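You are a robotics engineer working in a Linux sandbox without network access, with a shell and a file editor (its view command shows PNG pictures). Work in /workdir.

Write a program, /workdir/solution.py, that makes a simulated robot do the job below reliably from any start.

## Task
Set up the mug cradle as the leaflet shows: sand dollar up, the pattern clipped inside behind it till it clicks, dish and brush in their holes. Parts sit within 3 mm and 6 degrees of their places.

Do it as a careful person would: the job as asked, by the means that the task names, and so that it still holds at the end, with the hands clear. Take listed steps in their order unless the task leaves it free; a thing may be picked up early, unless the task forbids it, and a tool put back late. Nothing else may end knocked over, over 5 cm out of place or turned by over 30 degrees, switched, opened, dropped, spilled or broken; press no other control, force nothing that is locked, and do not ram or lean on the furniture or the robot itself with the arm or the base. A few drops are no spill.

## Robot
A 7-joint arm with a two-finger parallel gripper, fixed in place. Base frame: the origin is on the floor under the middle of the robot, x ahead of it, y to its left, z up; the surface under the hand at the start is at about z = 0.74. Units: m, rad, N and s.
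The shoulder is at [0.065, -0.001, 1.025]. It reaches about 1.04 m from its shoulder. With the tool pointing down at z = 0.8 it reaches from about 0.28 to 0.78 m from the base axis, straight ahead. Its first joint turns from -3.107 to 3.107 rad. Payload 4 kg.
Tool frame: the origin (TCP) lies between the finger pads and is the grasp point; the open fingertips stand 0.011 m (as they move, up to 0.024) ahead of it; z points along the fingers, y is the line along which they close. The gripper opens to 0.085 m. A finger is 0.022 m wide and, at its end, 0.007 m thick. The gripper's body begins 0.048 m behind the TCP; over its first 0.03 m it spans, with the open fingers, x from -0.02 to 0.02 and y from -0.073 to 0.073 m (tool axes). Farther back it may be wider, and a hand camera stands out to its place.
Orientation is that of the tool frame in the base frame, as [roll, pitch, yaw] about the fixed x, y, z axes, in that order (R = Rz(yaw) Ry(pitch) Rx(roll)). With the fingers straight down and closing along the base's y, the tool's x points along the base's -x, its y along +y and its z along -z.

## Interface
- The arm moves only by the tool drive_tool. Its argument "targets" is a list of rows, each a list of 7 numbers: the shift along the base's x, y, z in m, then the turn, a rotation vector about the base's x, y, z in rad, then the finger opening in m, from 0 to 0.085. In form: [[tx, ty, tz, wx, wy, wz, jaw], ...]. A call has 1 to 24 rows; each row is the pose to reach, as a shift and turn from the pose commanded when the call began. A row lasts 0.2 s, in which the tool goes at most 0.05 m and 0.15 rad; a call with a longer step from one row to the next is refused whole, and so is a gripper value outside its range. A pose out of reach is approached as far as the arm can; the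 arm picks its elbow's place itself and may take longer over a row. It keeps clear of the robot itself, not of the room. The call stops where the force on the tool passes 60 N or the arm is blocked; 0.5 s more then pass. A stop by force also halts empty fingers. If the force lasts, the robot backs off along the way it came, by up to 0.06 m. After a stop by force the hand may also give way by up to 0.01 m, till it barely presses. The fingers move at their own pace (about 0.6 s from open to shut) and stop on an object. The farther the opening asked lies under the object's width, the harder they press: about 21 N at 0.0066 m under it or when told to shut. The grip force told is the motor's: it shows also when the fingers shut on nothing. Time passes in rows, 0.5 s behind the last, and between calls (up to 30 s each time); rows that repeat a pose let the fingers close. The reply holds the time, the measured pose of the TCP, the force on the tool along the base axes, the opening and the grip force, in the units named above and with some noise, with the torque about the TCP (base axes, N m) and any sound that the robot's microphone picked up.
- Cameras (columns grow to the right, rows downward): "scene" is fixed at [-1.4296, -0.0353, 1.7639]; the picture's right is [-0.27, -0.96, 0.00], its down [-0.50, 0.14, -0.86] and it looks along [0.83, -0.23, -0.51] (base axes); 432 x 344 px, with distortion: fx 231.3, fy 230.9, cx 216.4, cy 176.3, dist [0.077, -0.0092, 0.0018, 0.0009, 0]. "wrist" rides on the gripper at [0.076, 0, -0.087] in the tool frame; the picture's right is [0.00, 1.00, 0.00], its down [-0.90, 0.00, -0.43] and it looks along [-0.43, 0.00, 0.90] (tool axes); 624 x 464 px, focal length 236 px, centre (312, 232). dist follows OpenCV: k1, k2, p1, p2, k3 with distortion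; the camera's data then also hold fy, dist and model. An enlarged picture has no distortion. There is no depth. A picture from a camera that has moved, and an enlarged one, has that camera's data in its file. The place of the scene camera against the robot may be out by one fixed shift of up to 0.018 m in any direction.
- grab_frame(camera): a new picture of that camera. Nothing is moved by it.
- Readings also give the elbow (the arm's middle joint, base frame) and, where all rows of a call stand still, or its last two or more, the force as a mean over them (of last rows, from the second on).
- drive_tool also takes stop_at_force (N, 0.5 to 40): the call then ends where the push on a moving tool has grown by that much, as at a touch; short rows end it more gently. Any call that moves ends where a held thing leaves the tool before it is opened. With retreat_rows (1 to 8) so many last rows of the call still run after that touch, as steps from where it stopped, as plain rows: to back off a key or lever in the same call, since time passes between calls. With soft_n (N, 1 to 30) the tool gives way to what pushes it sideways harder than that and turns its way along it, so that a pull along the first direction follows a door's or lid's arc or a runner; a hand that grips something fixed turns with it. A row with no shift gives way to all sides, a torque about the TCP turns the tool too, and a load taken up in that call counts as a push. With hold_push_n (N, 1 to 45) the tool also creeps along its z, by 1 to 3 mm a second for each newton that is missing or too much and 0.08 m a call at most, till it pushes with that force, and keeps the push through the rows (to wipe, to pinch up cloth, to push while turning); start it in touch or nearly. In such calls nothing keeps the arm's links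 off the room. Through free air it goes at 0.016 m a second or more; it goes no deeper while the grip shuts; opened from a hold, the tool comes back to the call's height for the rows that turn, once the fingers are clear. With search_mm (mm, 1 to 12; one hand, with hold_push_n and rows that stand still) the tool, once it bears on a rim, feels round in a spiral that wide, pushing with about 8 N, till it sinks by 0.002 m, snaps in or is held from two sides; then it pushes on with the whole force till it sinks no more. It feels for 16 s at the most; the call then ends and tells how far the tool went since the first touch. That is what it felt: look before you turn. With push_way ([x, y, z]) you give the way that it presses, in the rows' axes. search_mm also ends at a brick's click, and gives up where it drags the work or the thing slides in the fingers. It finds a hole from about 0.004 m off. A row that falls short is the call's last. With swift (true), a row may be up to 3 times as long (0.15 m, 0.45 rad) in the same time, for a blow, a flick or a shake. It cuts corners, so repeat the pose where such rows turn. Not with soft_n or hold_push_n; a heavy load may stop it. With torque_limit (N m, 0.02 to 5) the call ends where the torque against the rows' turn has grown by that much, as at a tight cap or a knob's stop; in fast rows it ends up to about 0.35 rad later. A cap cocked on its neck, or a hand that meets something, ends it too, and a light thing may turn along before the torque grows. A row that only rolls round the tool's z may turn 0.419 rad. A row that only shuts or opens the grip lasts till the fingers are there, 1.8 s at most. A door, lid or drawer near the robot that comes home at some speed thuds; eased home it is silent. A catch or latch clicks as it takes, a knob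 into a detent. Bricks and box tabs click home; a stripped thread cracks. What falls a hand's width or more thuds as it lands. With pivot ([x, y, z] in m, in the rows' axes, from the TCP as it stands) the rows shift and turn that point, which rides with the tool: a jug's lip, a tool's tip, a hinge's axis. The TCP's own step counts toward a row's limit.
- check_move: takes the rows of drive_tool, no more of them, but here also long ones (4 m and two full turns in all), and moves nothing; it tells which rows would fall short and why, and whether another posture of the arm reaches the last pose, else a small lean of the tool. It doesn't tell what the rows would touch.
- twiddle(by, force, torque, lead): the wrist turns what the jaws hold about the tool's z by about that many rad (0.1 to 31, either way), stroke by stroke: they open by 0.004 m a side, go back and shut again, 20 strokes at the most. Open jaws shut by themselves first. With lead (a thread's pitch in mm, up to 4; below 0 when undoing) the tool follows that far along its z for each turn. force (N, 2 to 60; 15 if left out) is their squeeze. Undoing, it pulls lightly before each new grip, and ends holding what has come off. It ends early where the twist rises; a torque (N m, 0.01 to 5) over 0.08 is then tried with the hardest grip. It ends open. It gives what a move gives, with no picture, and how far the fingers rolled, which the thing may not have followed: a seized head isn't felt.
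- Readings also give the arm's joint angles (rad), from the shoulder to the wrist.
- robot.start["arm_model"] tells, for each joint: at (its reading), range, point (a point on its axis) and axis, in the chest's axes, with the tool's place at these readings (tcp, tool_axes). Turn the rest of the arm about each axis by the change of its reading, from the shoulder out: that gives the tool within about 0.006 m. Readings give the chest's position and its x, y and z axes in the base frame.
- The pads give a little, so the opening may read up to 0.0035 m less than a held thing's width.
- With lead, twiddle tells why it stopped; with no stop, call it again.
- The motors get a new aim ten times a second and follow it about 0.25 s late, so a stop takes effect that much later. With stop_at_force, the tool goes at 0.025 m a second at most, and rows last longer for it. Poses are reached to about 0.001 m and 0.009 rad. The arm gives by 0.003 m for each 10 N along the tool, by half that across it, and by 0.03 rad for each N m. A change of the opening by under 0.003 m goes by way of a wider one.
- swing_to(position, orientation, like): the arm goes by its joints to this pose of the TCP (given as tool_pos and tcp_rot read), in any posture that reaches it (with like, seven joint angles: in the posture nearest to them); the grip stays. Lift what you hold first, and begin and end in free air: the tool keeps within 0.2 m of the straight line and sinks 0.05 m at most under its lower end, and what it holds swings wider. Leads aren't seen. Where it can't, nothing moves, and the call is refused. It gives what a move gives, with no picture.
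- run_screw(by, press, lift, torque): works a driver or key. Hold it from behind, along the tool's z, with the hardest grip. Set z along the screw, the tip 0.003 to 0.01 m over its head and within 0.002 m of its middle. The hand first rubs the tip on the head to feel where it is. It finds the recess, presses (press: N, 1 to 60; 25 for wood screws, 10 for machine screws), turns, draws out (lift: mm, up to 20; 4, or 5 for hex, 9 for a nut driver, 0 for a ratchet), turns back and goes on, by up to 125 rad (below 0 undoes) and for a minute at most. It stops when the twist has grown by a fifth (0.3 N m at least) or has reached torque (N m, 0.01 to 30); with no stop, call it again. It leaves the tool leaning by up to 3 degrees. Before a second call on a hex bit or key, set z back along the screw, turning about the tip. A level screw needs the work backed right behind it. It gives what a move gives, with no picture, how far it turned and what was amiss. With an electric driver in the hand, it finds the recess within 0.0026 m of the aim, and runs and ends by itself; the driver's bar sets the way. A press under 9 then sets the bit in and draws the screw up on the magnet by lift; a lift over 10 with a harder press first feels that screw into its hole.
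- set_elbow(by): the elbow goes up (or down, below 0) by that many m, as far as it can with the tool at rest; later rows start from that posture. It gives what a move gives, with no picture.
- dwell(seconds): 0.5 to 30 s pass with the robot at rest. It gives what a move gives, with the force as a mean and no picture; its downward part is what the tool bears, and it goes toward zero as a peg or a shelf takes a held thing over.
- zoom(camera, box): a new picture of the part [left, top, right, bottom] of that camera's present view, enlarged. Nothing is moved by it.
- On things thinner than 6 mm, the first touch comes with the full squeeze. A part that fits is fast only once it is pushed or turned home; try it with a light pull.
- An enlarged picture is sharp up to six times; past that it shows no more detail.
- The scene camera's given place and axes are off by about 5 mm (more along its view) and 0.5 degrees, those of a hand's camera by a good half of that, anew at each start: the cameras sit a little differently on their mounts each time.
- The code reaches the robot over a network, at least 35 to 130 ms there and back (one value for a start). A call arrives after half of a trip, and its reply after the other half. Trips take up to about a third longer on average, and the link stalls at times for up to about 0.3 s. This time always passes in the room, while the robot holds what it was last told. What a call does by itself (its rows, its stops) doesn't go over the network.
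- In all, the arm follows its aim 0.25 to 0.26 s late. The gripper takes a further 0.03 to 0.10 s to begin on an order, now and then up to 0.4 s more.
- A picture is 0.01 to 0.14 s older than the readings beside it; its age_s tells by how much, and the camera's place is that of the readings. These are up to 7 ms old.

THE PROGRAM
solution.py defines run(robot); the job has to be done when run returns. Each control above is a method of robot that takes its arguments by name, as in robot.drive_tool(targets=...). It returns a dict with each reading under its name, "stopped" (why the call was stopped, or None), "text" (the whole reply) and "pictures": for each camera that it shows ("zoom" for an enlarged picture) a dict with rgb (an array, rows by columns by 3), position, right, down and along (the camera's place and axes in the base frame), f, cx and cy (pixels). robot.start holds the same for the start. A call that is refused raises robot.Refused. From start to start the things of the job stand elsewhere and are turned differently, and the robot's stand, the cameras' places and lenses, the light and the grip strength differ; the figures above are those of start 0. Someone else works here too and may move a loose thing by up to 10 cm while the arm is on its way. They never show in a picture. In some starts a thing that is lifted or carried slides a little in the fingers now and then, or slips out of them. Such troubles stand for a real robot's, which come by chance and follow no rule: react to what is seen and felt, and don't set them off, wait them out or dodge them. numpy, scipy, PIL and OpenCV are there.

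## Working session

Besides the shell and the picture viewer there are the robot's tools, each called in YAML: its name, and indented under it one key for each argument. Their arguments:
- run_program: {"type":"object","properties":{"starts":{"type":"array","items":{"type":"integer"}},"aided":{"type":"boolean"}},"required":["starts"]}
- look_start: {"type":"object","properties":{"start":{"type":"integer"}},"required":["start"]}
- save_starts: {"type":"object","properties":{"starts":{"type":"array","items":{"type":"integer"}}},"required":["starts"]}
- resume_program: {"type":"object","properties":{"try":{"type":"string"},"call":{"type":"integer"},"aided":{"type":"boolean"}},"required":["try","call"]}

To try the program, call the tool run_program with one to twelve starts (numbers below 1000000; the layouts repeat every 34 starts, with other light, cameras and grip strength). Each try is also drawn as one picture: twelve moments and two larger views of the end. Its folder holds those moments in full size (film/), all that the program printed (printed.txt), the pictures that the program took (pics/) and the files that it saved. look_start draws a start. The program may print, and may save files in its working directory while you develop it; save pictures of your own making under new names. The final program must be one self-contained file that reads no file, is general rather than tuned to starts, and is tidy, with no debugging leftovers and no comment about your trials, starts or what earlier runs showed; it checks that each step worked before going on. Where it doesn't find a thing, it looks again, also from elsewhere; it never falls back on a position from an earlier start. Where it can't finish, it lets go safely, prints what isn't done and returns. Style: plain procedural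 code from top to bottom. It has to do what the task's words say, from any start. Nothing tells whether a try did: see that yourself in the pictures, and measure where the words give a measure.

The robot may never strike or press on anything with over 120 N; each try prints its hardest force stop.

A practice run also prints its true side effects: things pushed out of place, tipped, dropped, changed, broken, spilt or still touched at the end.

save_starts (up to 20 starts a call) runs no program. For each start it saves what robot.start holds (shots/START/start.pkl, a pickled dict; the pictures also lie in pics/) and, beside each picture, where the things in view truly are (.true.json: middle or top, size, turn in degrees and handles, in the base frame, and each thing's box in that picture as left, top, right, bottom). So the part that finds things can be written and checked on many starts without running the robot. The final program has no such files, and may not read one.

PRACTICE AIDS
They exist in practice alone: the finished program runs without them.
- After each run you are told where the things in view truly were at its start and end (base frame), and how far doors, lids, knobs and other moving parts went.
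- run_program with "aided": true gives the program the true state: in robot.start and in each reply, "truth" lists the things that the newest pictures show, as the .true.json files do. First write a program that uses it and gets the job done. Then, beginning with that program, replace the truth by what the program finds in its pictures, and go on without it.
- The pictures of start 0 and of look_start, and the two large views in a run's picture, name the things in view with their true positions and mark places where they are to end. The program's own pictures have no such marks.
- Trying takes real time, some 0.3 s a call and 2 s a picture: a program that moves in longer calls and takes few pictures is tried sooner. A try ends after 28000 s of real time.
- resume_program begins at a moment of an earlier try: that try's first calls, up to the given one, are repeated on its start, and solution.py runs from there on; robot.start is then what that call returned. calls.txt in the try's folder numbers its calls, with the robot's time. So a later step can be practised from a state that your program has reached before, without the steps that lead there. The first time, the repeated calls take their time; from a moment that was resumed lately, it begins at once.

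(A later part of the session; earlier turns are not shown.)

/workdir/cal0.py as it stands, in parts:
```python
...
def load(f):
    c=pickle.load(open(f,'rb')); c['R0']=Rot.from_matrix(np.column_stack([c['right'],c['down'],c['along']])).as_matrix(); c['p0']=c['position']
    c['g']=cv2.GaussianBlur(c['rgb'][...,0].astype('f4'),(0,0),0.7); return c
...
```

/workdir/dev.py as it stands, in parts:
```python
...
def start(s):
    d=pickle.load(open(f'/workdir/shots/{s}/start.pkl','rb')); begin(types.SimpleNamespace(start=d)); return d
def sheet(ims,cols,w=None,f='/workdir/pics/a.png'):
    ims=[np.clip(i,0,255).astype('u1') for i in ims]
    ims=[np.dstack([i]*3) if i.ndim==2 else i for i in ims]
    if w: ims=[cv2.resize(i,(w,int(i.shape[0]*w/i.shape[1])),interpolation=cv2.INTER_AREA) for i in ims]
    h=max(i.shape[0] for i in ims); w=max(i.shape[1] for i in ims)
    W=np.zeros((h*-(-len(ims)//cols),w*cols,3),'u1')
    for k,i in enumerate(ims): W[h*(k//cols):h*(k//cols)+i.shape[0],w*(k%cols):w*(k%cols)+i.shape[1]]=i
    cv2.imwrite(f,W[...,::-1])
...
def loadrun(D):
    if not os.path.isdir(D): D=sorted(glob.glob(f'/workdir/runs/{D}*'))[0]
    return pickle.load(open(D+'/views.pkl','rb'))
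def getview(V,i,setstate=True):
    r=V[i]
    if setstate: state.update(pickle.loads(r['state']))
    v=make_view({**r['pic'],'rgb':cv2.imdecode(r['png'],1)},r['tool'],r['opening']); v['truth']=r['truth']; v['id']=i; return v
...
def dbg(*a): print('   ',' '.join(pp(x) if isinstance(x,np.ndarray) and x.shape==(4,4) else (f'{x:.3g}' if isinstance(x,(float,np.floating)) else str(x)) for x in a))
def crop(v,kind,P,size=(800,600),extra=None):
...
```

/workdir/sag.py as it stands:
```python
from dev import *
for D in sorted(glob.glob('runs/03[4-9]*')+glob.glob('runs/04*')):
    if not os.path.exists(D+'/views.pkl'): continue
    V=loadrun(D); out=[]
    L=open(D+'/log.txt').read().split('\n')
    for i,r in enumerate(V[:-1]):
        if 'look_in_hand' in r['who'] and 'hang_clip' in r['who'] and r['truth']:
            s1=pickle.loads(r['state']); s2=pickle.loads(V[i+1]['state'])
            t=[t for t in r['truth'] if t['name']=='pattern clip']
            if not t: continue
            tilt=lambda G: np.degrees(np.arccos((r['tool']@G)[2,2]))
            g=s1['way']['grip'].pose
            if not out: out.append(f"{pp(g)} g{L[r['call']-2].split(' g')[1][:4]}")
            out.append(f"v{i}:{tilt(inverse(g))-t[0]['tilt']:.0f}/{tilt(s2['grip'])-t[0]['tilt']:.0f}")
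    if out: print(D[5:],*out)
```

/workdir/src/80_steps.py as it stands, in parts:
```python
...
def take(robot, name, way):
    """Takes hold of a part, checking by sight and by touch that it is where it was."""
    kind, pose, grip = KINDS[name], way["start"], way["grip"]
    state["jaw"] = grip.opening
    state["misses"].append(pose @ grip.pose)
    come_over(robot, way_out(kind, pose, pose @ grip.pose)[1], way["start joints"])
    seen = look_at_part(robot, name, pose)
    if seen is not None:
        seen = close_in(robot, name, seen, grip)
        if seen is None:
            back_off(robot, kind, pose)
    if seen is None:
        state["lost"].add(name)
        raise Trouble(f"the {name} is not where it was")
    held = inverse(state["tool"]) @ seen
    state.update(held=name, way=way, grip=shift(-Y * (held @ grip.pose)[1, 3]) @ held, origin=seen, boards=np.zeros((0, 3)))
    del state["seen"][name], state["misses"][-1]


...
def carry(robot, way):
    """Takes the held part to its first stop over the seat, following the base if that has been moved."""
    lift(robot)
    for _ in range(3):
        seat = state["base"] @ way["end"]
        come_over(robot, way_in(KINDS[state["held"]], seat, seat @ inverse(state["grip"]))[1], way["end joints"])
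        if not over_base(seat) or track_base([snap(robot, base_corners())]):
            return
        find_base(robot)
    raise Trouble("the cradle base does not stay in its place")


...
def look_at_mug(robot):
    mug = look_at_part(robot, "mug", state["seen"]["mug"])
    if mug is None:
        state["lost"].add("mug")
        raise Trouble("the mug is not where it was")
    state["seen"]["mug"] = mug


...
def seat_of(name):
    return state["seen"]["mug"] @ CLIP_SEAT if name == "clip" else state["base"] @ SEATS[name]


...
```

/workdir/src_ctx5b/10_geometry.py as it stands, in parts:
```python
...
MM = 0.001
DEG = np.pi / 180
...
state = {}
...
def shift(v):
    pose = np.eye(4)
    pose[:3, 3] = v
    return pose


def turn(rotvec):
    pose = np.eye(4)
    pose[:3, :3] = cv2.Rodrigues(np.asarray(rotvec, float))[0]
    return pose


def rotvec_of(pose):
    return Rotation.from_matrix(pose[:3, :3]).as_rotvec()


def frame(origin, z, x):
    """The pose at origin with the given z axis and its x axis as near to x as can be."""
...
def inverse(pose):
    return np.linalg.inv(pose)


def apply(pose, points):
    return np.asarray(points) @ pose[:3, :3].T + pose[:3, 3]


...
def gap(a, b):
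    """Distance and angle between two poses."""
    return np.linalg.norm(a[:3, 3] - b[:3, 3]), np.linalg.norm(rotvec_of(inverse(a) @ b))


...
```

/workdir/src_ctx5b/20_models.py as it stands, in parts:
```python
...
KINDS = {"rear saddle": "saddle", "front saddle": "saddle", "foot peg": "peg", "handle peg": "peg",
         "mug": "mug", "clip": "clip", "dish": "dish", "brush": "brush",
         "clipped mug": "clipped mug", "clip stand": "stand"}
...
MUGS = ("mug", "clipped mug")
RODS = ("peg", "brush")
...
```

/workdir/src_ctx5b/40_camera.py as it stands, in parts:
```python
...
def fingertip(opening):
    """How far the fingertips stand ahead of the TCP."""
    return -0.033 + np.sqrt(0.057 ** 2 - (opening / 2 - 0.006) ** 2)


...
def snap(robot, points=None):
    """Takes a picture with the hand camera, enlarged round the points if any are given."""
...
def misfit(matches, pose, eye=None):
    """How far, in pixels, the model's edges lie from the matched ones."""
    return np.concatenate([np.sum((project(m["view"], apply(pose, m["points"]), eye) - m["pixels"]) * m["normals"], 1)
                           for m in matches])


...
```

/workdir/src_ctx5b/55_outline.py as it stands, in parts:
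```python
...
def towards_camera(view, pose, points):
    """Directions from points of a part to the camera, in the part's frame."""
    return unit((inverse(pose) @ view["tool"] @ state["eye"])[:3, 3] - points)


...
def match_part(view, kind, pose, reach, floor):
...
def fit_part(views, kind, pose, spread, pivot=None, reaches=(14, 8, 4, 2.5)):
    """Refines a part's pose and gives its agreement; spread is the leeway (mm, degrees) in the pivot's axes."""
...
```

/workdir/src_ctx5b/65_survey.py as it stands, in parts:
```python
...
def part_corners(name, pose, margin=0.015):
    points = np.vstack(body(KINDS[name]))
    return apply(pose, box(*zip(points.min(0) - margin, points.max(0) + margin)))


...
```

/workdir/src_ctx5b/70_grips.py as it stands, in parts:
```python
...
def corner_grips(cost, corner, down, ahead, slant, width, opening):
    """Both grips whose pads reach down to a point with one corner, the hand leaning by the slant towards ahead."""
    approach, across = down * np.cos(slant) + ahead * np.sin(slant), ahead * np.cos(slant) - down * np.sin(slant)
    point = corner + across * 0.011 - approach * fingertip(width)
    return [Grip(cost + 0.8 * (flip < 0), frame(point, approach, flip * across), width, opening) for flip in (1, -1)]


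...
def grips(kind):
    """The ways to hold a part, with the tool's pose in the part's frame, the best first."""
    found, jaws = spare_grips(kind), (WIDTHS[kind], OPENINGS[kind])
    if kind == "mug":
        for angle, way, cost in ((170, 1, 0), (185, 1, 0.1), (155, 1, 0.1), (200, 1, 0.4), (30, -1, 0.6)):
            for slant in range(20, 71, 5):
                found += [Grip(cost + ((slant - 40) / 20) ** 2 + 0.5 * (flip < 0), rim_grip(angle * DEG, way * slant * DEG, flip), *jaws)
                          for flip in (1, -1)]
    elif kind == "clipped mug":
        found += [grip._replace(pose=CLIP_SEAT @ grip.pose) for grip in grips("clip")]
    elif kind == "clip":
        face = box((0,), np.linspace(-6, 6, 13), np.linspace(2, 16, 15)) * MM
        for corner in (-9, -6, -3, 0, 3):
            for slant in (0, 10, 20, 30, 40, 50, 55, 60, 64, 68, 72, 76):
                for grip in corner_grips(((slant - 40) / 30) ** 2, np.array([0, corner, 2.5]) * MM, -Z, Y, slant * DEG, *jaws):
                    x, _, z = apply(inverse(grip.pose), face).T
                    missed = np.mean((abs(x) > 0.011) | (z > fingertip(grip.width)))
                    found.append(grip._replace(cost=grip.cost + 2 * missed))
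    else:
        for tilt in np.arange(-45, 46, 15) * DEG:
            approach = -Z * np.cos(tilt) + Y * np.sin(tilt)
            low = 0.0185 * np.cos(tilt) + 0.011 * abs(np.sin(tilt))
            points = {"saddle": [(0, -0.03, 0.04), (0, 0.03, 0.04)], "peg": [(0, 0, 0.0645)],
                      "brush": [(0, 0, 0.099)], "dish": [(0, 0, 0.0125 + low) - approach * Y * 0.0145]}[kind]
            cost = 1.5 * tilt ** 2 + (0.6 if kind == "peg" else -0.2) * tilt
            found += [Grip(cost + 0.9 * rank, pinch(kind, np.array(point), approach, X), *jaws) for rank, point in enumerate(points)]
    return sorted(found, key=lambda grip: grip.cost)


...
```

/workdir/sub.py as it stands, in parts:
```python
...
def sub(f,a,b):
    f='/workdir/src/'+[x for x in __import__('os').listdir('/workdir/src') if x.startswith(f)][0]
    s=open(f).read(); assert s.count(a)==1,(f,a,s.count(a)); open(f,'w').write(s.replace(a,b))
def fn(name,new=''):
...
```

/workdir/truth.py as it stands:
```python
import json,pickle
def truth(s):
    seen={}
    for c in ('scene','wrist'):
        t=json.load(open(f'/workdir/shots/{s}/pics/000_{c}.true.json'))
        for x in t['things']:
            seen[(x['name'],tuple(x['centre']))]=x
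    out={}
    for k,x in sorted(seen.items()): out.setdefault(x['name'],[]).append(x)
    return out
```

```bash
cd /workdir && sed -i "s/L\[r\['call'\]-2\].split(' g')\[1\]\[:4\]/[l for l in L[:r['call']] if ' drive ' in l][-1].split(' g')[1][:4]/" sag.py && python3 sag.py | sed -E 's/  */ /g'; sed -n 60,146p src/40_camera.py
```

```text
037_start11 [ 0. -16.7 22.9] [-180. -64. 90.] g20.3 v47:2/-0 v50:3/-1
037_start18 [ 0. -8.5 28.8] [-180. -30. 90.] g28.8 v66:1/1 v69:1/1
037_start20 [ 0. -15.1 21.7] [-180. -68. 90.] g44.6 v48:1/-0 v51:0/-2
037_start24 [ 0. -16.7 22.9] [-180. 64. -90.] g34.4 v56:0/-1 v59:0/0
037_start27 [ 0. -16.7 22.9] [-180. -64. 90.] g22.2 v55:1/0 v58:1/-1
037_start28 [ 0. -18.1 21.7] [-180. -68. 90.] g41.4 v58:1/0 v61:0/-4
038_start19 [ 0. -8.5 28.8] [-180. -30. 90.] g21.5 v45:0/0 v48:0/1
038_start21 [ 0. -8.5 28.8] [-180. -30. 90.] g35.0 v45:1/1 v48:0/0
038_start22 [ 0. -8.5 28.8] [-180. -30. 90.] g20.9 v75:1/1 v78:1/1
038_start23 [ 0. -8.5 28.8] [-180. -30. 90.] g36.8 v45:-0/0 v48:-0/0
038_start25 [ 0. -13. 27.9] [-180. -40. 90.] g42.9 v45:0/1 v48:0/5
038_start29 [ 0. -8.5 28.8] [-180. -30. 90.] g42.8 v45:-0/1 v48:0/1
038_start32 [ 0. -8.5 28.8] [-180. -30. 90.] g26.7 v106:0/1 v109:-0/0
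038_start33 [ 0. -15.3 24. ] [-180. 60. -90.] g39.0 v45:0/0 v48:1/1
039_start1 [ 0. -8.5 28.8] [-180. -30. 90.] g25.4 v45:1/1 v48:1/1
039_start2 [ 0. -8.5 28.8] [-180. -30. 90.] g28.0 v66:-0/0 v69:-0/0
039_start22 [ 0. -8.5 28.8] [-180. -30. 90.] g21.6 v45:-0/0 v48:1/1
039_start28 [ 0. -15.1 21.7] [-180. -68. 90.] g42.0 v48:-0/-1 v51:1/-1
039_start30 [ 0. -8.5 28.8] [-180. -30. 90.] g27.5 v45:0/0 v48:1/1
039_start31 [ 0. -8.5 28.8] [-180. -30. 90.] g23.3 v48:0/1 v51:0/0
039_start32 [ 0. -8.5 28.8] [-180. -30. 90.] g27.3 v53:0/1 v56:-0/0
039_start5 [ 0. -7. 27.9] [-180. -40. 90.] g32.9 v45:-1/0 v48:-0/0
039_start6 [ 0. -8.5 28.8] [-180. -30. 90.] g37.2 v45:1/1 v48:1/0
040_start100 [ 0. -8.5 28.8] [-180. -30. 90.] g36.0 v45:1/1 v48:1/0
040_start101 [ 0. -12.3 24. ] [-180. 60. -90.] g29.8 v45:1/1 v48:1/-1
040_start102 [ 0. -7. 27.9] [-180. -40. 90.] g20.6 v45:1/3 v48:0/4
040_start103 [ 0. -8.5 28.8] [-180. -30. 90.] g21.1 v61:1/1 v64:1/1
040_start104 [ 0. -8.5 28.8] [-180. -30. 90.] g22.2 v53:1/1 v56:1/0
040_start105 [ 0. -8.5 28.8] [-180. -30. 90.] g20.1 v53:0/1 v56:0/1
040_start107 [ 0. -13. 27.9] [-180. -40. 90.] g34.9 v53:3/9 v56:4/15 v57:4/16 v60:4/19 v61:4/20 v64:5/22 v66:10/26 v69:10/26
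        pixels = np.clip(project({**state["lens"], "tool": state["tool"]}, points), 0, size)
        half = size / 2 * np.clip(np.max((np.ptp(pixels, axis=0) + 12) / size), 0.2, 1)
        middle = np.clip((pixels.min(0) + pixels.max(0)) / 2, half, size - half)
        window = [int(round(v)) for v in (*(middle - half), *(middle + half))]
        picture = robot.zoom(camera="wrist", box=window)["pictures"]["zoom"]
    return make_view(picture, state["tool"], state["opening"])


def uncovered(view, skip=()):
    """The view with all known things masked out, but for the named ones and the mug's clear handle."""
    poses = {**state["seen"], **({state["held"]: view["tool"] @ state["grip"]} if state["held"] else {})}
    hidden = np.zeros(view["free"].shape, np.uint8)
    for name, pose in poses.items():
        if name not in skip and name not in state["lost"] and apply(inverse(view["tool"] @ state["eye"]), pose[:3, 3])[2] > 0.04:
            hidden |= silhouette(view, [piece for piece in body(KINDS[name]) if piece is not LOOP], pose)
    return {**view, "free": view["free"] * (1 - hidden)}


def image_normals(view, points, tangents, outward):
    """The pixels of edge points, and the edges' outward normals in the picture."""
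    pixels = project(view, points)
    normals = unit(project(view, points + 1e-4 * tangents) - pixels)[:, ::-1] * [1, -1]
    side = np.sum(normals * (project(view, points + 1e-4 * outward) - pixels), 1)
    return pixels, normals * np.where(side < 0, -1, 1)[:, None]


def search_edges(view, points, pixels, normals, reach, response, least):
    """Looks along each normal for the peak of a response; gives the matches as a dict."""
    if not len(points):
        return {"view": view, "points": points, "normals": normals, "visible": 0, "pixels": pixels}
    offsets = np.arange(-reach - 4, reach + 4.01, 0.25)
    track = pixels[:, None] + offsets[None, :, None] * normals[:, None]
    score = response(track)[:, 16:-16]
    offsets = offsets[16:-16]
    peak = np.argmax(score * (1 - 0.4 * (offsets / reach) ** 2), 1)
    rows = np.arange(len(peak))
    for _ in range(4):
        peak = np.clip(peak, 1, len(offsets) - 2)
        around = score[rows[:, None], peak[:, None] + [-1, 0, 1]]
        summit, peak = peak, peak + np.argmax(around, 1) - 1
    before, at, after = around.T
    found = offsets[summit] + 0.125 * (after - before) / np.maximum(2 * at - before - after, 1e-6)
    visible = sample(view["free"], track[:, 8:-8]).min(1) > 0.99
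    good = visible & (at > least) & (summit == peak)
    return {"view": view, "points": points[good], "normals": normals[good], "visible": int(visible.sum()),
            "pixels": (pixels + found[:, None] * normals)[good]}


def match_edges(view, pose, edges, colour, reach):
    """Matches edges, given as points, directions in which a colour grows (or any changes), and their faces' normals."""
    points, outward, facing = edges
    outward, facing = outward @ pose[:3, :3].T, facing @ pose[:3, :3].T
    pixels, normals = image_normals(view, apply(pose, points), np.cross(outward, facing), outward)

    def growth(track):
        change = 4 * gaussian_filter1d(sample(view["rgb"], track), 1.6, axis=1, order=1)
        return np.linalg.norm(change, axis=2) if colour is None else change @ colour

    return search_edges(view, points, pixels, normals, reach, growth, 3)


def misfit(matches, pose, eye=None):
    """How far, in pixels, the model's edges lie from the matched ones."""
    return np.concatenate([np.sum((project(m["view"], apply(pose, m["points"]), eye) - m["pixels"]) * m["normals"], 1)
                           for m in matches])


def robust_fit(residual, values, spread, scale):
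    """Gauss-Newton with outlier weights; spread is how far each value may be expected from zero."""
    for _ in range(5):
        error = residual(values)
        jacobian = np.column_stack([(residual(values + 1e-5 * e) - error) / 1e-5 for e in np.eye(len(values))]) * spread
        weight = 0.25 / (scale ** 2 + error ** 2)
        normal = jacobian.T @ (jacobian * weight[:, None]) + np.eye(len(values))
        values = values - spread * np.linalg.solve(normal, jacobian.T @ (weight * error) + values / spread)
    return values


def nudge(values):
    return shift(values[:3]) @ turn(values[3:6])


def agreement(matches, pose, within=1.0):
    """The share of the visible model edges that were found where the pose puts them."""
    return np.sum(abs(misfit(matches, pose)) < within) / max(sum(m["visible"] for m in matches), 20)
```

```bash
cd /workdir && cat > sag2.py <<'E'
from dev import *
cases=[]
for D in sorted(glob.glob('runs/03[7-9]*')+glob.glob('runs/04*')):
    if not os.path.exists(D+'/views.pkl'): continue
    V=loadrun(D); G0=None
    for i,r in enumerate(V[:-1]):
        if 'look_in_hand' in r['who'] and 'hang_clip' in r['who'] and r['truth']:
            s1=pickle.loads(r['state'])
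            t=[t for t in r['truth'] if t['name']=='pattern clip']
            if not t: continue
            if G0 is None: G0=s1['grip']
            cases.append((D[5:],i,r,G0,t[0]))
pickle.dump(cases,open('clipcases.pkl','wb'))
for D,i,r,G0,t in cases:
    P=r['tool']@G0
    if D[-3:] in('107','102','t25','t11','103'): print(D,i,np.round(apply(inverse(P),t['centre'])*1e3,1),round(np.degrees(np.arccos(P[2,2]))-t['tilt'],1))
E
python3 sag2.py
```

```text
037_start11 47 [  0.4   5.2 -23. ] 2.3
037_start11 50 [ -1.    5.6 -22.6] 2.4
038_start25 45 [  1.2   4.3 -20.7] -0.1
038_start25 48 [ -0.1   3.6 -20.6] 0.1
040_start102 45 [  0.3   4.5 -21. ] 1.0
040_start102 48 [  0.1   4.2 -21.6] 0.1
040_start103 61 [  1.1   4.1 -19.8] 1.0
040_start103 64 [  1.    4.1 -20.8] 1.0
040_start107 53 [ -0.7   7.6 -21.1] 3.3
040_start107 56 [ -0.1   7.8 -20.8] 4.0
040_start107 57 [ -0.2   7.9 -20.6] 4.2
040_start107 60 [ -0.2   7.7 -21.3] 4.0
040_start107 61 [ -0.7   7.2 -20.7] 3.7
040_start107 64 [  0.3   9.  -21.2] 5.6
040_start107 66 [ -0.1  13.2 -21.5] 10.0
040_start107 69 [ -0.4  13.1 -20.8] 10.3
```

```bash
cd /workdir && cat > sag3.py <<'E'
from dev import *
cases=pickle.load(open('clipcases.pkl','rb')); ims=[]
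for D,i,r,G0,t in cases:
    if (D,i) in (('040_start107',53),('040_start102',45),('040_start103',61),('040_start103',64),('040_start101',45),('040_start101',48)):
        v=getview({i:r},i); P=r['tool']@G0
        im=crop(v,'clip',P,(760,480)); cv2.putText(im,D+' '+str(i),(5,25),0,0.9,(255,0,255),2); ims.append(im)
sheet(ims,2)
E
python3 sag3.py
```

```text
(no output)
```

View /workdir/pics/a.png

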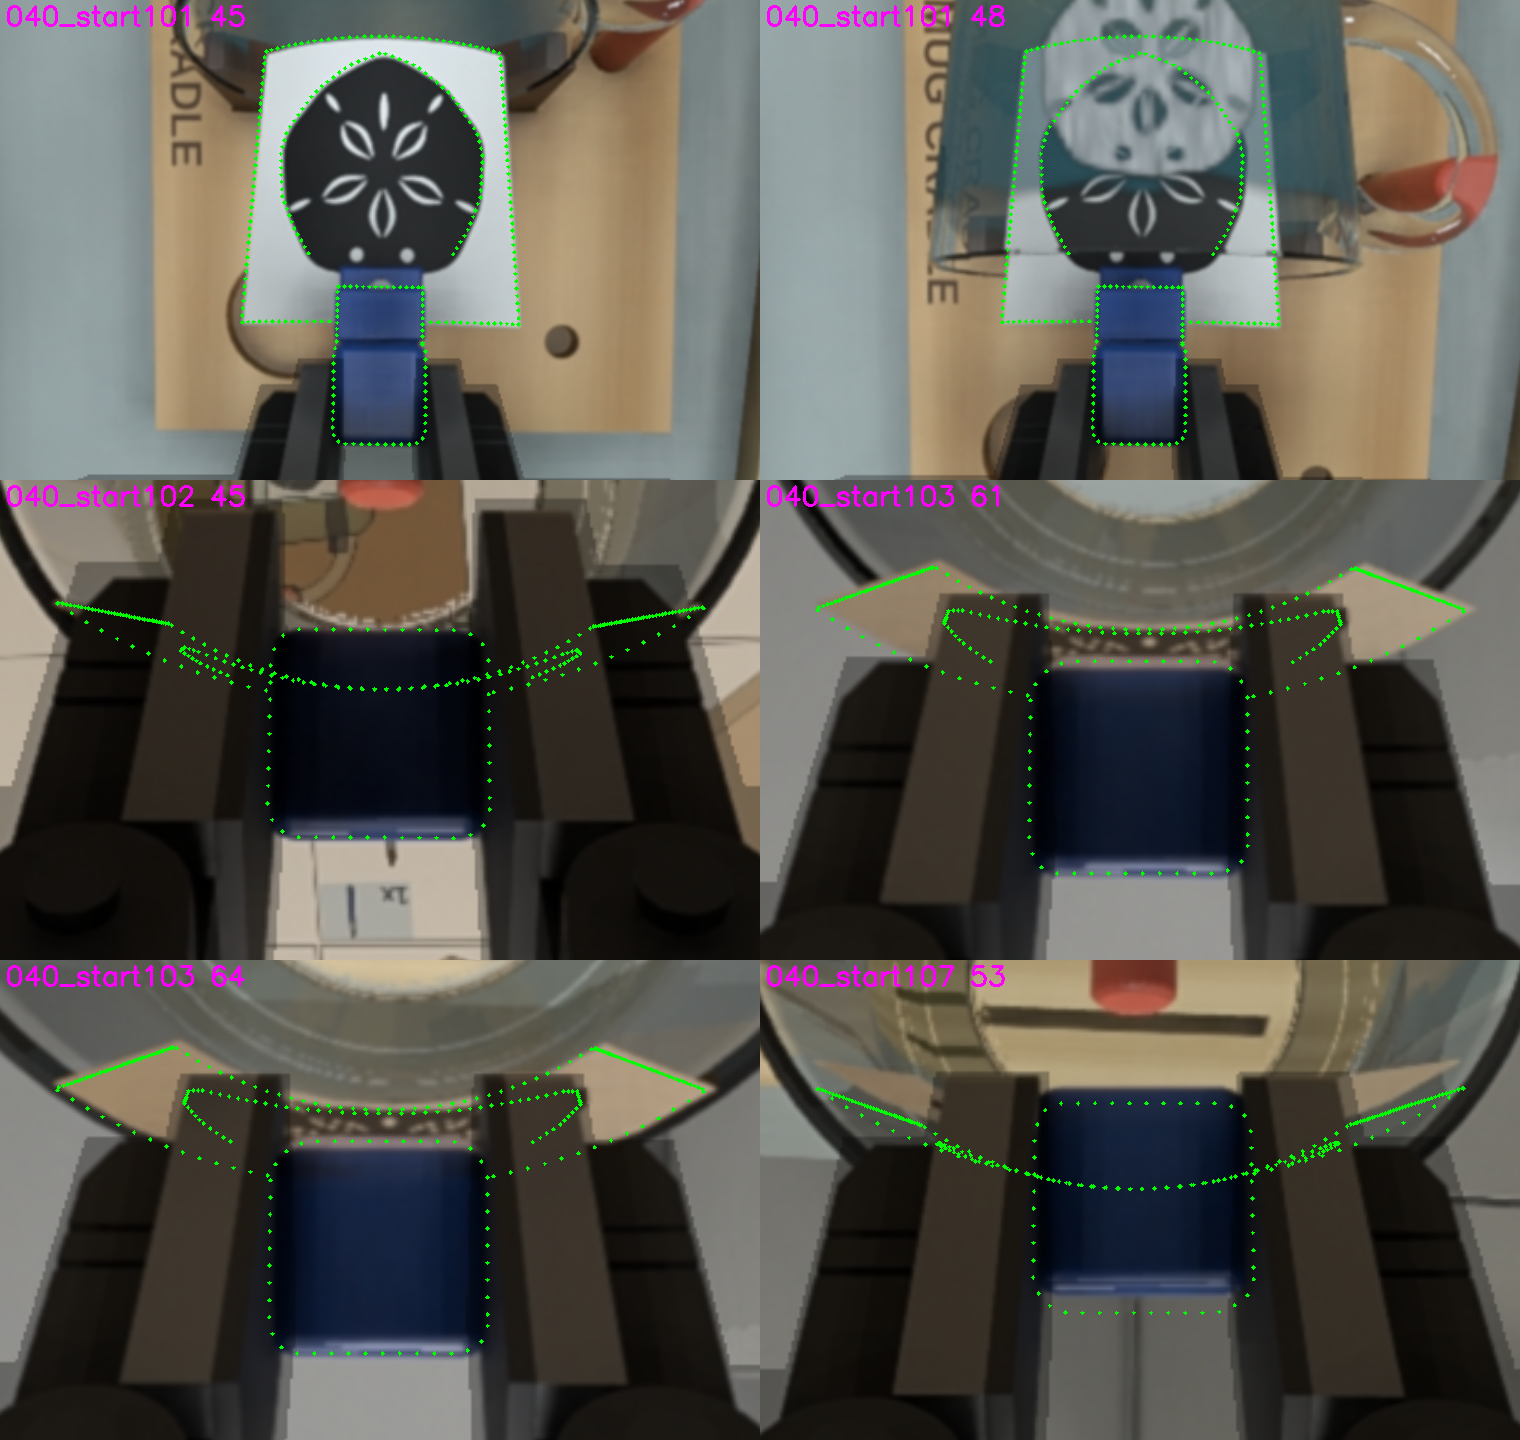

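```bash
cd /workdir && cat > sag4.py <<'E'
from dev import *
from multiprocessing import Pool
cases=pickle.load(open('clipcases.pkl','rb'))
def support(view,kind,pose):
    m=match_part(view,kind,pose,4,0)
    return np.sum(abs(misfit(m,pose))<2),sum(x['visible'] for x in m)
def one(c):
    D,i,r,G0,t=c
    v=getview({i:r},i); out=[]
    B=shift(Z*9*MM)
    for pre in (0,4,8):
        P=r['tool']@G0@inverse(shift(Y*pre*0.4*MM)@B@turn(X*pre*DEG)@inverse(B))
        res=[]
        for sag in (0,3,6,10,15):
            g=P@shift(Y*sag*0.3*MM)@B@turn(X*sag*DEG)@inverse(B)
            f,s=fit_part([v],'clip',g,(0.3,2,1,1,0.3,0.3),g@B,(8,4,2.5))
            good,vis=support(v,'clip',f)
            d=inverse(P)@f; a=rotvec_of(d)[0]/DEG
            res.append((good-0.4*vis-1.0*abs(a)-3*max(-a-1,0),f,good,vis))
        sc,f,good,vis=max(res,key=lambda x:x[0])
        d=inverse(r['tool']@G0)@f
        out.append(f"{np.degrees(np.arccos(f[2,2]))-t['tilt']:5.1f} y{d[1,3]*1e3:4.1f} z{d[2,3]*1e3:4.1f} {good}/{vis}")
    sl=Rotation.from_matrix(inverse(G0)[:3,:3]).as_euler('xyz',degrees=True)[1]
    return f"{D[-6:]} {i} {sl:.0f} | "+' | '.join(out)
with Pool(6) as p: R=p.map(one,cases)
print('\n'.join(R[:12]+R[14:16]+R[20:22]+R[-30:]))
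E
nproc; time python3 sag4.py
```

```text
2
tart11 47 -64 |   0.0 y 0.3 z-0.5 48/53 |  -0.1 y 0.1 z-0.2 47/52 |   1.9 y 1.0 z-2.2 74/96
tart11 50 -64 |  -0.9 y 0.4 z-0.2 43/50 |   2.3 y 0.5 z-1.5 62/96 |  -0.7 y 0.3 z-0.1 43/50
tart18 66 -30 |   1.0 y 0.8 z-0.2 132/155 |   1.0 y 0.8 z-0.2 133/155 |   0.9 y 0.7 z-0.5 131/155
tart18 69 -30 |   1.3 y 0.8 z-0.5 135/155 |   1.4 y 0.8 z-0.4 137/155 |   1.2 y 0.8 z-0.8 129/155
tart20 48 -68 |   0.3 y-0.3 z 1.0 86/101 |   0.2 y-0.5 z 1.2 87/101 |   0.2 y-0.5 z 1.3 88/101
tart20 51 -68 |  -0.6 y 0.1 z 0.4 85/101 |   0.3 y 0.6 z-0.4 88/101 |  -1.5 y-0.4 z 1.4 88/100
tart24 56 64 |  -0.7 y-0.8 z 0.5 340/342 |  -0.4 y-0.5 z 0.6 340/342 |   0.3 y-0.1 z 0.5 341/342
tart24 59 64 |  -0.5 y-2.2 z 0.6 284/340 |  -0.1 y-1.8 z 0.7 282/340 |   0.4 y-1.5 z 0.8 285/340
tart27 55 -64 |   0.2 y-0.1 z 0.9 79/93 |   0.3 y-0.1 z 0.8 79/92 |   2.5 y-0.2 z 0.4 68/95
tart27 58 -64 |   1.4 y 0.6 z-0.9 81/97 |   1.5 y 0.7 z-1.0 81/95 |   2.4 y 1.1 z-1.9 79/95
tart28 58 -68 |   0.5 y-0.8 z 0.7 90/103 |   0.4 y-0.9 z 0.9 94/103 |   0.4 y-1.0 z 1.0 96/103
tart28 61 -68 |  -0.4 y-0.1 z-0.3 83/103 |   1.2 y 0.2 z-1.2 82/101 |   1.8 y 0.1 z-1.3 77/101
tart21 45 -30 |   1.1 y 0.7 z-0.7 138/154 |   1.1 y 0.7 z-0.6 138/153 |   1.0 y 0.6 z-0.8 137/154
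tart21 48 -30 |   0.5 y 0.6 z-0.7 136/152 |   0.5 y 0.7 z-0.7 137/152 |   0.4 y 0.6 z-0.9 133/152
tart25 45 -40 |   0.9 y-0.4 z 0.3 85/99 |   0.9 y-0.4 z 0.2 85/98 |   5.3 y-1.5 z 0.3 52/52
tart25 48 -40 |   1.2 y-0.4 z 0.3 85/98 |   1.1 y-0.3 z 0.1 86/98 |   3.9 y-1.1 z 0.7 58/58
tart30 45 -30 |   0.2 y 0.5 z-0.9 135/155 |   0.1 y 0.5 z-1.1 137/155 |   0.1 y 0.5 z-1.1 138/155
tart30 48 -30 |   0.7 y 0.5 z-1.2 135/154 |   0.8 y 0.5 z-1.0 135/154 |   0.7 y 0.5 z-1.3 133/154
tart31 48 -30 |   0.8 y 0.8 z-0.4 128/158 |   0.8 y 0.8 z-0.3 128/158 |   0.6 y 0.7 z-0.8 133/158
tart31 51 -30 |  -0.1 y 0.2 z 0.9 130/158 |  -0.2 y 0.2 z 0.6 129/158 |  -0.2 y 0.2 z 0.7 130/158
tart32 53 -30 |   1.0 y 0.7 z-0.4 124/143 |   1.1 y 0.7 z-0.4 123/141 |   0.9 y 0.7 z-0.7 127/149
tart32 56 -30 |   0.5 y 0.7 z-0.8 128/147 |   0.4 y 0.6 z-1.0 131/149 |   0.4 y 0.6 z-1.0 131/149
start5 45 -40 | -11.2 y 4.0 z-0.2 77/141 |   3.8 y-1.0 z 0.4 32/32 |   4.3 y-1.2 z 0.3 31/31
start5 48 -40 |  -0.8 y 0.2 z-0.1 37/66 |   3.3 y-0.9 z 0.1 29/33 |   4.3 y-1.1 z 0.3 29/31
start6 45 -30 |   1.0 y 1.9 z 0.2 178/207 |   0.9 y 1.9 z 0.0 179/207 |   0.9 y 1.9 z 0.1 179/207
start6 48 -30 |   0.4 y 1.9 z-0.5 180/207 |   0.5 y 1.9 z-0.3 174/207 |   0.4 y 1.8 z-0.5 180/206
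art100 45 -30 |   0.9 y 1.3 z-0.4 146/169 |   1.0 y 1.3 z-0.3 145/169 |   1.0 y 1.3 z-0.3 146/169
art100 48 -30 |   0.6 y 1.3 z-0.7 143/166 |   0.8 y 1.3 z-0.2 145/164 |   0.5 y 1.3 z-0.8 142/166
art101 45 60 |   0.4 y-0.3 z 0.4 341/344 |   0.6 y-0.1 z 0.4 340/344 |   0.7 y-0.0 z 0.4 340/344
art101 48 60 |  -0.3 y-3.2 z 0.6 263/343 |  -0.1 y-3.0 z 0.6 264/343 |  -0.2 y-3.1 z 0.6 263/343
art102 45 -40 |   1.1 y-0.2 z 0.6 62/65 |  -1.5 y 0.5 z 0.5 65/67 |  -1.5 y 0.5 z 0.5 65/67
art102 48 -40 |  -0.1 y-0.1 z 0.1 62/64 |   0.8 y-0.4 z 0.0 61/61 |  -2.0 y 0.4 z 0.1 62/66
art103 61 -30 |   1.2 y 0.7 z 0.0 133/149 |   1.2 y 0.7 z 0.1 133/149 |   1.2 y 0.7 z-0.1 134/149
art103 64 -30 |   1.1 y 0.7 z-0.1 138/150 |   1.1 y 0.7 z 0.0 138/150 |   1.0 y 0.7 z-0.2 136/150
art104 53 -30 |   1.1 y 0.9 z-0.6 137/151 |   1.1 y 0.9 z-0.5 137/152 |   1.0 y 0.9 z-0.7 135/151
art104 56 -30 |   0.7 y 0.9 z-1.0 130/152 |   0.8 y 0.9 z-0.9 130/153 |   0.7 y 0.8 z-1.2 129/153
art105 53 -30 |   0.8 y 0.5 z-0.7 128/146 |   0.8 y 0.5 z-0.7 130/147 |   0.8 y 0.4 z-0.9 128/146
art105 56 -30 |   0.9 y 0.5 z-1.1 119/144 |   1.0 y 0.5 z-0.8 117/143 |   0.9 y 0.4 z-1.2 121/144
art107 53 -40 |  -0.2 y 2.0 z 0.2 143/150 |  -0.3 y 2.0 z 0.2 141/148 |   3.3 y 1.1 z 0.1 75/106
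art107 56 -40 |   0.5 y 1.9 z 0.9 133/149 |   0.4 y 1.9 z 0.9 135/149 |   4.1 y 1.1 z 0.1 76/106
art107 57 -40 |   0.6 y 1.9 z 1.0 146/149 |   0.6 y 1.9 z 1.0 146/149 |   0.5 y 1.9 z 1.0 147/150
art107 60 -40 |  -0.1 y 2.0 z 0.9 147/150 |  -0.1 y 2.0 z 0.9 145/150 |  -0.1 y 2.0 z 0.8 147/150
art107 61 -40 |   0.1 y 2.0 z 0.1 141/146 |   0.1 y 2.0 z 0.1 140/146 |   0.0 y 2.0 z 0.1 141/146
art107 64 -40 |   0.2 y 2.9 z 0.3 149/153 |   0.1 y 2.9 z 0.3 149/153 |   0.1 y 2.9 z 0.3 149/153
art107 66 -40 |   0.1 y 5.3 z 0.4 184/195 |   0.1 y 5.3 z 0.3 184/195 |   5.8 y 3.9 z 0.5 90/157
art107 69 -40 |   0.3 y 5.1 z 0.7 175/193 |   0.3 y 5.1 z 0.6 176/193 |   6.6 y 3.4 z 1.5 97/154
real	0m10.680s
user	0m20.796s
sys	0m0.196s
```

```bash
cd /workdir && cat sub.py; cat > e.py <<'E'
from sub import *
fn('look_in_hand','''def fit_held_clip(view):
    """Fits the clip in the fingers, from which it can only droop or slide out; a pose that hides the card proves little."""
    taken, hinge, best = state["tool"] @ state["first grip"], shift(Z * 28 * MM), (-np.inf, None, 0)
    for droop, slip in np.ndindex(6, 2):
        guess = taken @ hinge @ turn(X * droop * 3 * DEG) @ inverse(hinge) @ shift(-Z * slip * 4 * MM)
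        pivot = guess @ frame(Z * 9 * MM, towards_camera(view, guess, Z * 9 * MM), X)
        pose, share = fit_part([view], "clip", guess, (0.3, 2, 0, 1, 0.3, 0.3), pivot, (8, 4, 2.5))
        edges = sum(match["visible"] for match in match_part(view, "clip", pose, 4, 0))
        sag = rotvec_of(inverse(taken) @ pose)[0] / DEG
        best = max(best, ((share - 0.5) * edges - max(sag, -4 * sag) - 5 * slip, pose, share), key=lambda fit: fit[0])
    return best[1:]


def look_in_hand(robot):
    """Corrects the place of the held part between the fingers, where it may have slid or sagged; a rod does not show that."""
    kind, tool, pose = KINDS[state["held"]], state["tool"], state["tool"] @ state["grip"]
    if kind in RODS:
        return
    view = snap(robot, part_corners(state["held"], pose, 0.02))
    if kind == "clip":
        fitted, share = fit_held_clip(view)
    elif kind in MUGS:
        fits = [fit_part([view], kind, shift(-Z * drop * MM) @ pose, (3, 1, 3, 2, 4, 2), tool) for drop in (0, 6, 12)]
        fitted, share = max(fits, key=lambda fit: fit[1] - 15 * gap(fit[0], pose)[0])
    else:
        guesses = [tool @ turn(Y * sag * DEG) @ state["grip"] for sag in (0, -8, 8, -20, 20)]
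        fitted, share = max((fit_part([view], kind, guess, (3, 0.2, 3, 0.5, 8, 0.5), tool) for guess in guesses), key=lambda fit: fit[1])
    dbg("in hand", inverse(pose) @ fitted, share)
    if share > 0.4:
        state["grip"] = inverse(tool) @ fitted
''')
sub('80','''    del state["seen"][name], state["misses"][-1]''','''    state["first grip"] = state["grip"]
    del state["seen"][name], state["misses"][-1]''')
sub('70','''                for grip in corner_grips(((slant - 40) / 30) ** 2, np.array([0, corner, 2.5]) * MM, -Z, Y, slant * DEG, *jaws):
                    x, _, z = apply(inverse(grip.pose), face).T
                    missed = np.mean((abs(x) > 0.011) | (z > fingertip(grip.width)))
                    found.append(grip._replace(cost=grip.cost + 2 * missed))''','''                for grip in corner_grips(((slant - 40) / 30) ** 2, np.array([0, corner, 2.5]) * MM, -Z, Y, slant * DEG, *jaws):
                    x, _, z = apply(inverse(grip.pose), face).T
                    missed = np.mean((abs(x) > 0.011) | (z > fingertip(grip.width)))
                    card_edge_on = grip.pose[1, 0] > 0 and 35 < slant < 58
                    found.append(grip._replace(cost=grip.cost + 2 * missed + 3 * card_edge_on))''')
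sub('80','''    for _ in range(3):
        look_in_hand(robot)
        for stop, low in ((1, 5 * MM), (0, 0)):
            look_at_mug(robot)
            seat = seat_of("clip")
''','''    for higher in (0, 1.5 * MM, 3 * MM):
        look_in_hand(robot)
        for stop, low in ((1, 5 * MM), (0, 0)):
            look_at_mug(robot)
            seat = seat_of("clip") @ shift(-Y * higher)
''')
E
python3 e.py; cat > sag4.py <<'E'
from dev import *
cases=pickle.load(open('clipcases.pkl','rb')); R=[]
for D,i,r,G0,t in cases:
    v=getview({i:r},i); out=[]
    B=shift(Z*28*MM)
    for pre,sl in ((0,0),(4,0),(8,0),(1,4)):
        state['first grip']=G0@inverse(B@turn(X*pre*DEG)@inverse(B)@shift(-Z*sl*MM))
        f,s=fit_held_clip(v)
        d=inverse(r['tool']@G0)@f
        out.append(f"{np.degrees(np.arccos(f[2,2]))-t['tilt']:4.1f} y{d[1,3]*1e3:4.1f} z{d[2,3]*1e3:4.1f}")
    sl=Rotation.from_matrix(inverse(G0)[:3,:3]).as_euler('xyz',degrees=True)[1]
    if abs(sl+30)>3 or D[-1]=='6': print(f"{D[-3:]} {i} {sl:.0f} | "+' | '.join(out))
E
python3 sag4.py
```

```text
import re
def sub(f,a,b):
    f='/workdir/src/'+[x for x in __import__('os').listdir('/workdir/src') if x.startswith(f)][0]
    s=open(f).read(); assert s.count(a)==1,(f,a,s.count(a)); open(f,'w').write(s.replace(a,b))
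def fn(name,new=''):
    "replace (or delete) a top-level function"
    import glob
    for f in glob.glob('/workdir/src/*.py'):
        s=open(f).read(); m=re.search(r'^(@cache\n)?def '+name+r'\(.*?(?=^\S|\Z)',s,re.S|re.M)
        if m:
            open(f,'w').write(s[:m.start()]+(new.strip('\n')+'\n\n\n' if new else '')+s[m.end():]); return
    raise KeyError(name)
t11 47 -64 | -0.0 y 0.1 z-0.1 |  2.1 y 1.5 z-3.1 | -0.0 y 0.2 z-0.3 | -0.5 y-1.7 z 3.0
t11 50 -64 | -0.9 y 0.5 z-0.5 | -0.7 y 0.4 z-0.4 | -1.2 y 0.7 z-0.6 | -0.7 y 0.4 z-0.4
t20 48 -68 |  0.5 y 0.2 z 0.1 |  0.5 y 0.1 z 0.3 |  0.4 y 0.1 z 0.4 | -0.2 y-1.7 z 3.2
t20 51 -68 | -0.5 y 0.3 z 0.1 |  0.0 y 0.2 z 0.3 | -0.6 y 0.4 z-0.0 | -1.4 y-1.5 z 3.2
t24 56 64 | -0.1 y-0.1 z 0.6 | -0.9 y-1.3 z 0.6 | -0.5 y-0.7 z 0.5 | -0.4 y-0.4 z 0.5
t24 59 64 |  0.8 y-0.2 z 0.7 |  0.8 y-0.6 z 0.8 |  0.9 y 0.1 z 0.7 |  0.8 y-0.6 z 0.8
t27 55 -64 |  0.3 y 0.2 z 0.1 |  0.3 y 0.1 z 0.2 |  0.2 y 0.5 z 0.1 |  0.3 y 0.1 z 0.3
t27 58 -64 |  1.0 y 0.1 z 0.1 |  1.1 y 0.1 z 0.2 |  1.1 y 1.9 z-3.2 |  1.1 y 0.0 z 0.3
t28 58 -68 |  0.6 y-0.3 z-0.2 |  0.6 y-0.3 z-0.0 |  0.6 y-0.4 z 0.1 |  0.0 y-2.1 z 2.9
t28 61 -68 | -0.5 y-0.2 z-0.1 | -0.3 y-0.3 z 0.0 | -1.1 y-0.0 z-0.3 | -1.1 y-2.0 z 2.9
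t25 45 -40 | -1.1 y 0.7 z-4.0 |  0.9 y-0.3 z 0.0 |  5.3 y-1.5 z 0.2 |  0.7 y-0.8 z 4.0
t25 48 -40 |  1.2 y-0.3 z-0.0 |  1.2 y-0.3 z 0.0 |  1.0 y-0.3 z-0.0 |  1.0 y-0.8 z 4.0
t33 45 60 |  0.4 y-0.1 z 0.2 |  0.2 y-0.3 z 0.2 | -0.0 y-0.6 z 0.2 |  0.1 y-0.4 z 0.2
t33 48 60 |  1.9 y-0.2 z 0.3 |  2.1 y 0.5 z 0.2 |  1.6 y-0.8 z 0.4 |  2.1 y 0.6 z 0.2
t28 48 -68 | -0.3 y-0.2 z-0.1 | -0.3 y-0.3 z 0.0 | -0.3 y-0.4 z 0.1 | -0.3 y-0.3 z 0.0
t28 51 -68 | -0.7 y-0.0 z-0.1 | -0.0 y-0.2 z 0.0 | -0.8 y 0.1 z-0.3 | -0.0 y-0.2 z 0.0
rt5 45 -40 | -0.7 y 0.8 z-4.0 | -0.2 y 0.5 z-4.0 |  7.0 y-1.8 z 0.3 |  1.3 y-0.8 z 4.0
rt5 48 -40 | -0.8 y 0.2 z 0.0 |  0.0 y 0.4 z-4.0 |  7.3 y-1.9 z 0.3 | -0.8 y-0.2 z 4.0
rt6 45 -30 |  0.9 y 1.9 z-0.1 |  0.9 y 1.9 z-0.1 |  0.9 y 1.9 z-0.2 |  0.9 y 1.9 z-0.1
rt6 48 -30 |  0.5 y 1.9 z-0.1 |  0.5 y 1.9 z-0.1 |  0.5 y 1.9 z-0.0 |  0.6 y 1.9 z-0.1
101 45 60 |  1.3 y 0.9 z 0.4 |  1.0 y 0.6 z 0.4 |  0.8 y 0.3 z 0.4 |  0.9 y-0.0 z 0.6
101 48 60 |  1.4 y-0.1 z 0.3 |  1.3 y-0.4 z 0.3 |  1.2 y-0.7 z 0.4 |  1.2 y-0.5 z 0.4
102 45 -40 |  1.1 y-0.2 z-0.0 | -1.5 y 0.5 z-0.0 | -0.4 y 0.2 z-0.0 | -1.2 y 0.3 z 4.0
102 48 -40 | -0.1 y-0.1 z-0.0 |  0.8 y-0.3 z 0.0 | -1.0 y 0.1 z-0.0 | -4.4 y 1.0 z 4.0
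107 53 -40 | -0.2 y 2.0 z 0.1 | -0.2 y 2.1 z 0.1 | -0.2 y 2.1 z 0.1 | -0.2 y 2.1 z 0.1
107 56 -40 |  0.6 y 2.0 z 0.1 |  0.4 y 2.0 z 0.1 |  0.4 y 2.0 z 0.1 |  0.6 y 1.6 z 4.0
107 57 -40 |  0.6 y 2.0 z 0.1 |  0.6 y 2.0 z 0.1 |  0.6 y 2.0 z 0.1 |  0.8 y 1.6 z 4.0
107 60 -40 | -0.0 y 2.1 z 0.1 | -0.1 y 2.1 z 0.1 | -0.1 y 2.1 z 0.1 |  0.0 y 2.1 z 0.1
107 61 -40 |  0.1 y 2.0 z 0.1 |  0.1 y 2.0 z 0.1 |  0.1 y 2.0 z 0.1 |  0.4 y 1.6 z 4.0
107 64 -40 |  0.2 y 2.9 z 0.2 |  0.1 y 2.9 z 0.2 |  0.1 y 2.9 z 0.2 |  0.1 y 2.9 z 0.1
107 66 -40 |  0.2 y 5.3 z 0.4 |  0.1 y 5.3 z 0.5 |  7.3 y 3.6 z 0.2 |  0.2 y 5.3 z 0.4
107 69 -40 |  0.3 y 5.2 z 0.4 |  0.2 y 5.2 z 0.5 |  7.3 y 3.3 z 0.2 |  0.3 y 5.2 z 0.4
```

```bash
cd /workdir && cat > solution.py <<'E'
def run(robot):
    r=robot.zoom(camera="wrist",box=[150,100,474,341])
    print([(t['centre'],t['foot_top_z'],t['tilt']) for t in r['truth'] if 'peg' in t['name']], robot.start['tool_pos'], robot.start['opening'])
E
```

```text
(no output)
```

resume_program:
  try: "040_start106"
  call: 87
  aided: true

```text
start 106: the program ran to its end; ended at 161 s after 1 calls; force stops 0; side effects: cradle peg1 is still touched; picture: runs/041_start106/film.png
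truly, at the start (base frame, m): cradle base middle [0.332, 0.561, 0.75], turned -132.0 degrees; notched saddle middle [0.056, 0.773, 0.779], turned -49.0 degrees; red peg middle [0.1, 0.632, 0.787], turned -49.0 degrees; notched saddle middle [0.096, 0.728, 0.779], turned -49.0 degrees; red peg middle [0.19, 0.711, 0.787], turned -49.0 degrees; frosted glass mug middle [0.489, 0.38, 0.805], turned -24.0 degrees; paint dish middle [0.452, 0.272, 0.77], turned -44.0 degrees; chubby blue brush middle [0.521, 0.213, 0.821], turned -44.0 degrees; pattern clip middle [0.643, 0.361, 0.816], turned -44.0 degrees; mug board middle [0.515, 0.336, 0.789], turned -44.0 degrees
truly, at the end (base frame, m): cradle base middle [0.332, 0.561, 0.75], turned -132.0 degrees; notched saddle middle [0.358, 0.608, 0.783], turned 48.0 degrees; red peg middle [0.099, 0.632, 0.787], turned -49.0 degrees; notched saddle middle [0.323, 0.57, 0.783], turned -132.0 degrees; red peg middle [0.389, 0.639, 0.801], turned -70.0 degrees; frosted glass mug middle [0.489, 0.38, 0.805], turned -24.0 degrees; paint dish middle [0.452, 0.272, 0.77], turned -44.0 degrees; pattern clip middle [0.643, 0.361, 0.816], turned -44.0 degrees; leaflet middle [0.556, 0.754, 0.873], turned -45.0 degrees; cradle parts board middle [0.102, 0.721, 0.749], turned -49.0 degrees; mug board middle [0.515, 0.336, 0.789], turned -44.0 degrees
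[([0.099, 0.632, 0.787], [0.746, 0.829], 0), ([0.389, 0.639, 0.801], [0.76, 0.843], 1)] [0.3885, 0.6382, 0.8249] 0.0158
```

```bash
cd /workdir && python3 - <<'E'
import glob,re,collections
R=collections.defaultdict(list)
for D in sorted(glob.glob('runs/03[7-9]*')+glob.glob('runs/040*')):
    name=None;cur=[]
    for l in list(open(D+'/dbg.txt'))+['x']:
        m=re.search(r'PLAN (\w+ \w+|\w+) (False|True)',l)
        if m: name=m.group(1)
        m=re.search(r'tap \[(.*?)\]',l)
        if m: cur.append([float(x) for x in m.group(1).split()])
        elif cur and '!' not in l:
            R[name.split()[-1]].append(f"{cur[0][2]:.0f}/{len(cur)}/{cur[-1][2]:.0f}"); cur=[]
for k,v in R.items(): print(k,dict(collections.Counter(x.replace('-0','0') for x in v)))
E
```

```text
saddle {'10/3/0': 7, '11/3/0': 1, '16/4/0': 1, '12/4/0': 1, '9/2/0': 1, '10/3/-1': 2, '11/2/0': 2, '12/2/0': 1, '9/2/-1': 1, '8/2/-1': 1, '10/2/0': 40, '38/10/5': 1, '11/2/-1': 1, '11/3/1': 1, '10/2/-1': 1, '10/7/0': 1}
peg {'10/3/0': 6, '11/2/0': 3, '10/2/0': 41, '12/6/0': 1, '10/8/0': 2, '12/32/10': 1, '9/2/-1': 2, '10/5/0': 1, '10/7/0': 1, '13/2/0': 1, '10/4/0': 2, '4/1/4': 1}
dish {'10/2/-1': 1, '10/2/0': 22, '9/2/0': 1, '9/2/-1': 1, '10/3/5': 1, '10/3/0': 1, '10/2/4': 1, '12/3/0': 1}
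brush {'10/3/0': 4, '9/4/-1': 1, '11/2/0': 2, '10/2/0': 20, '10/22/5': 1, '11/7/0': 1}
```

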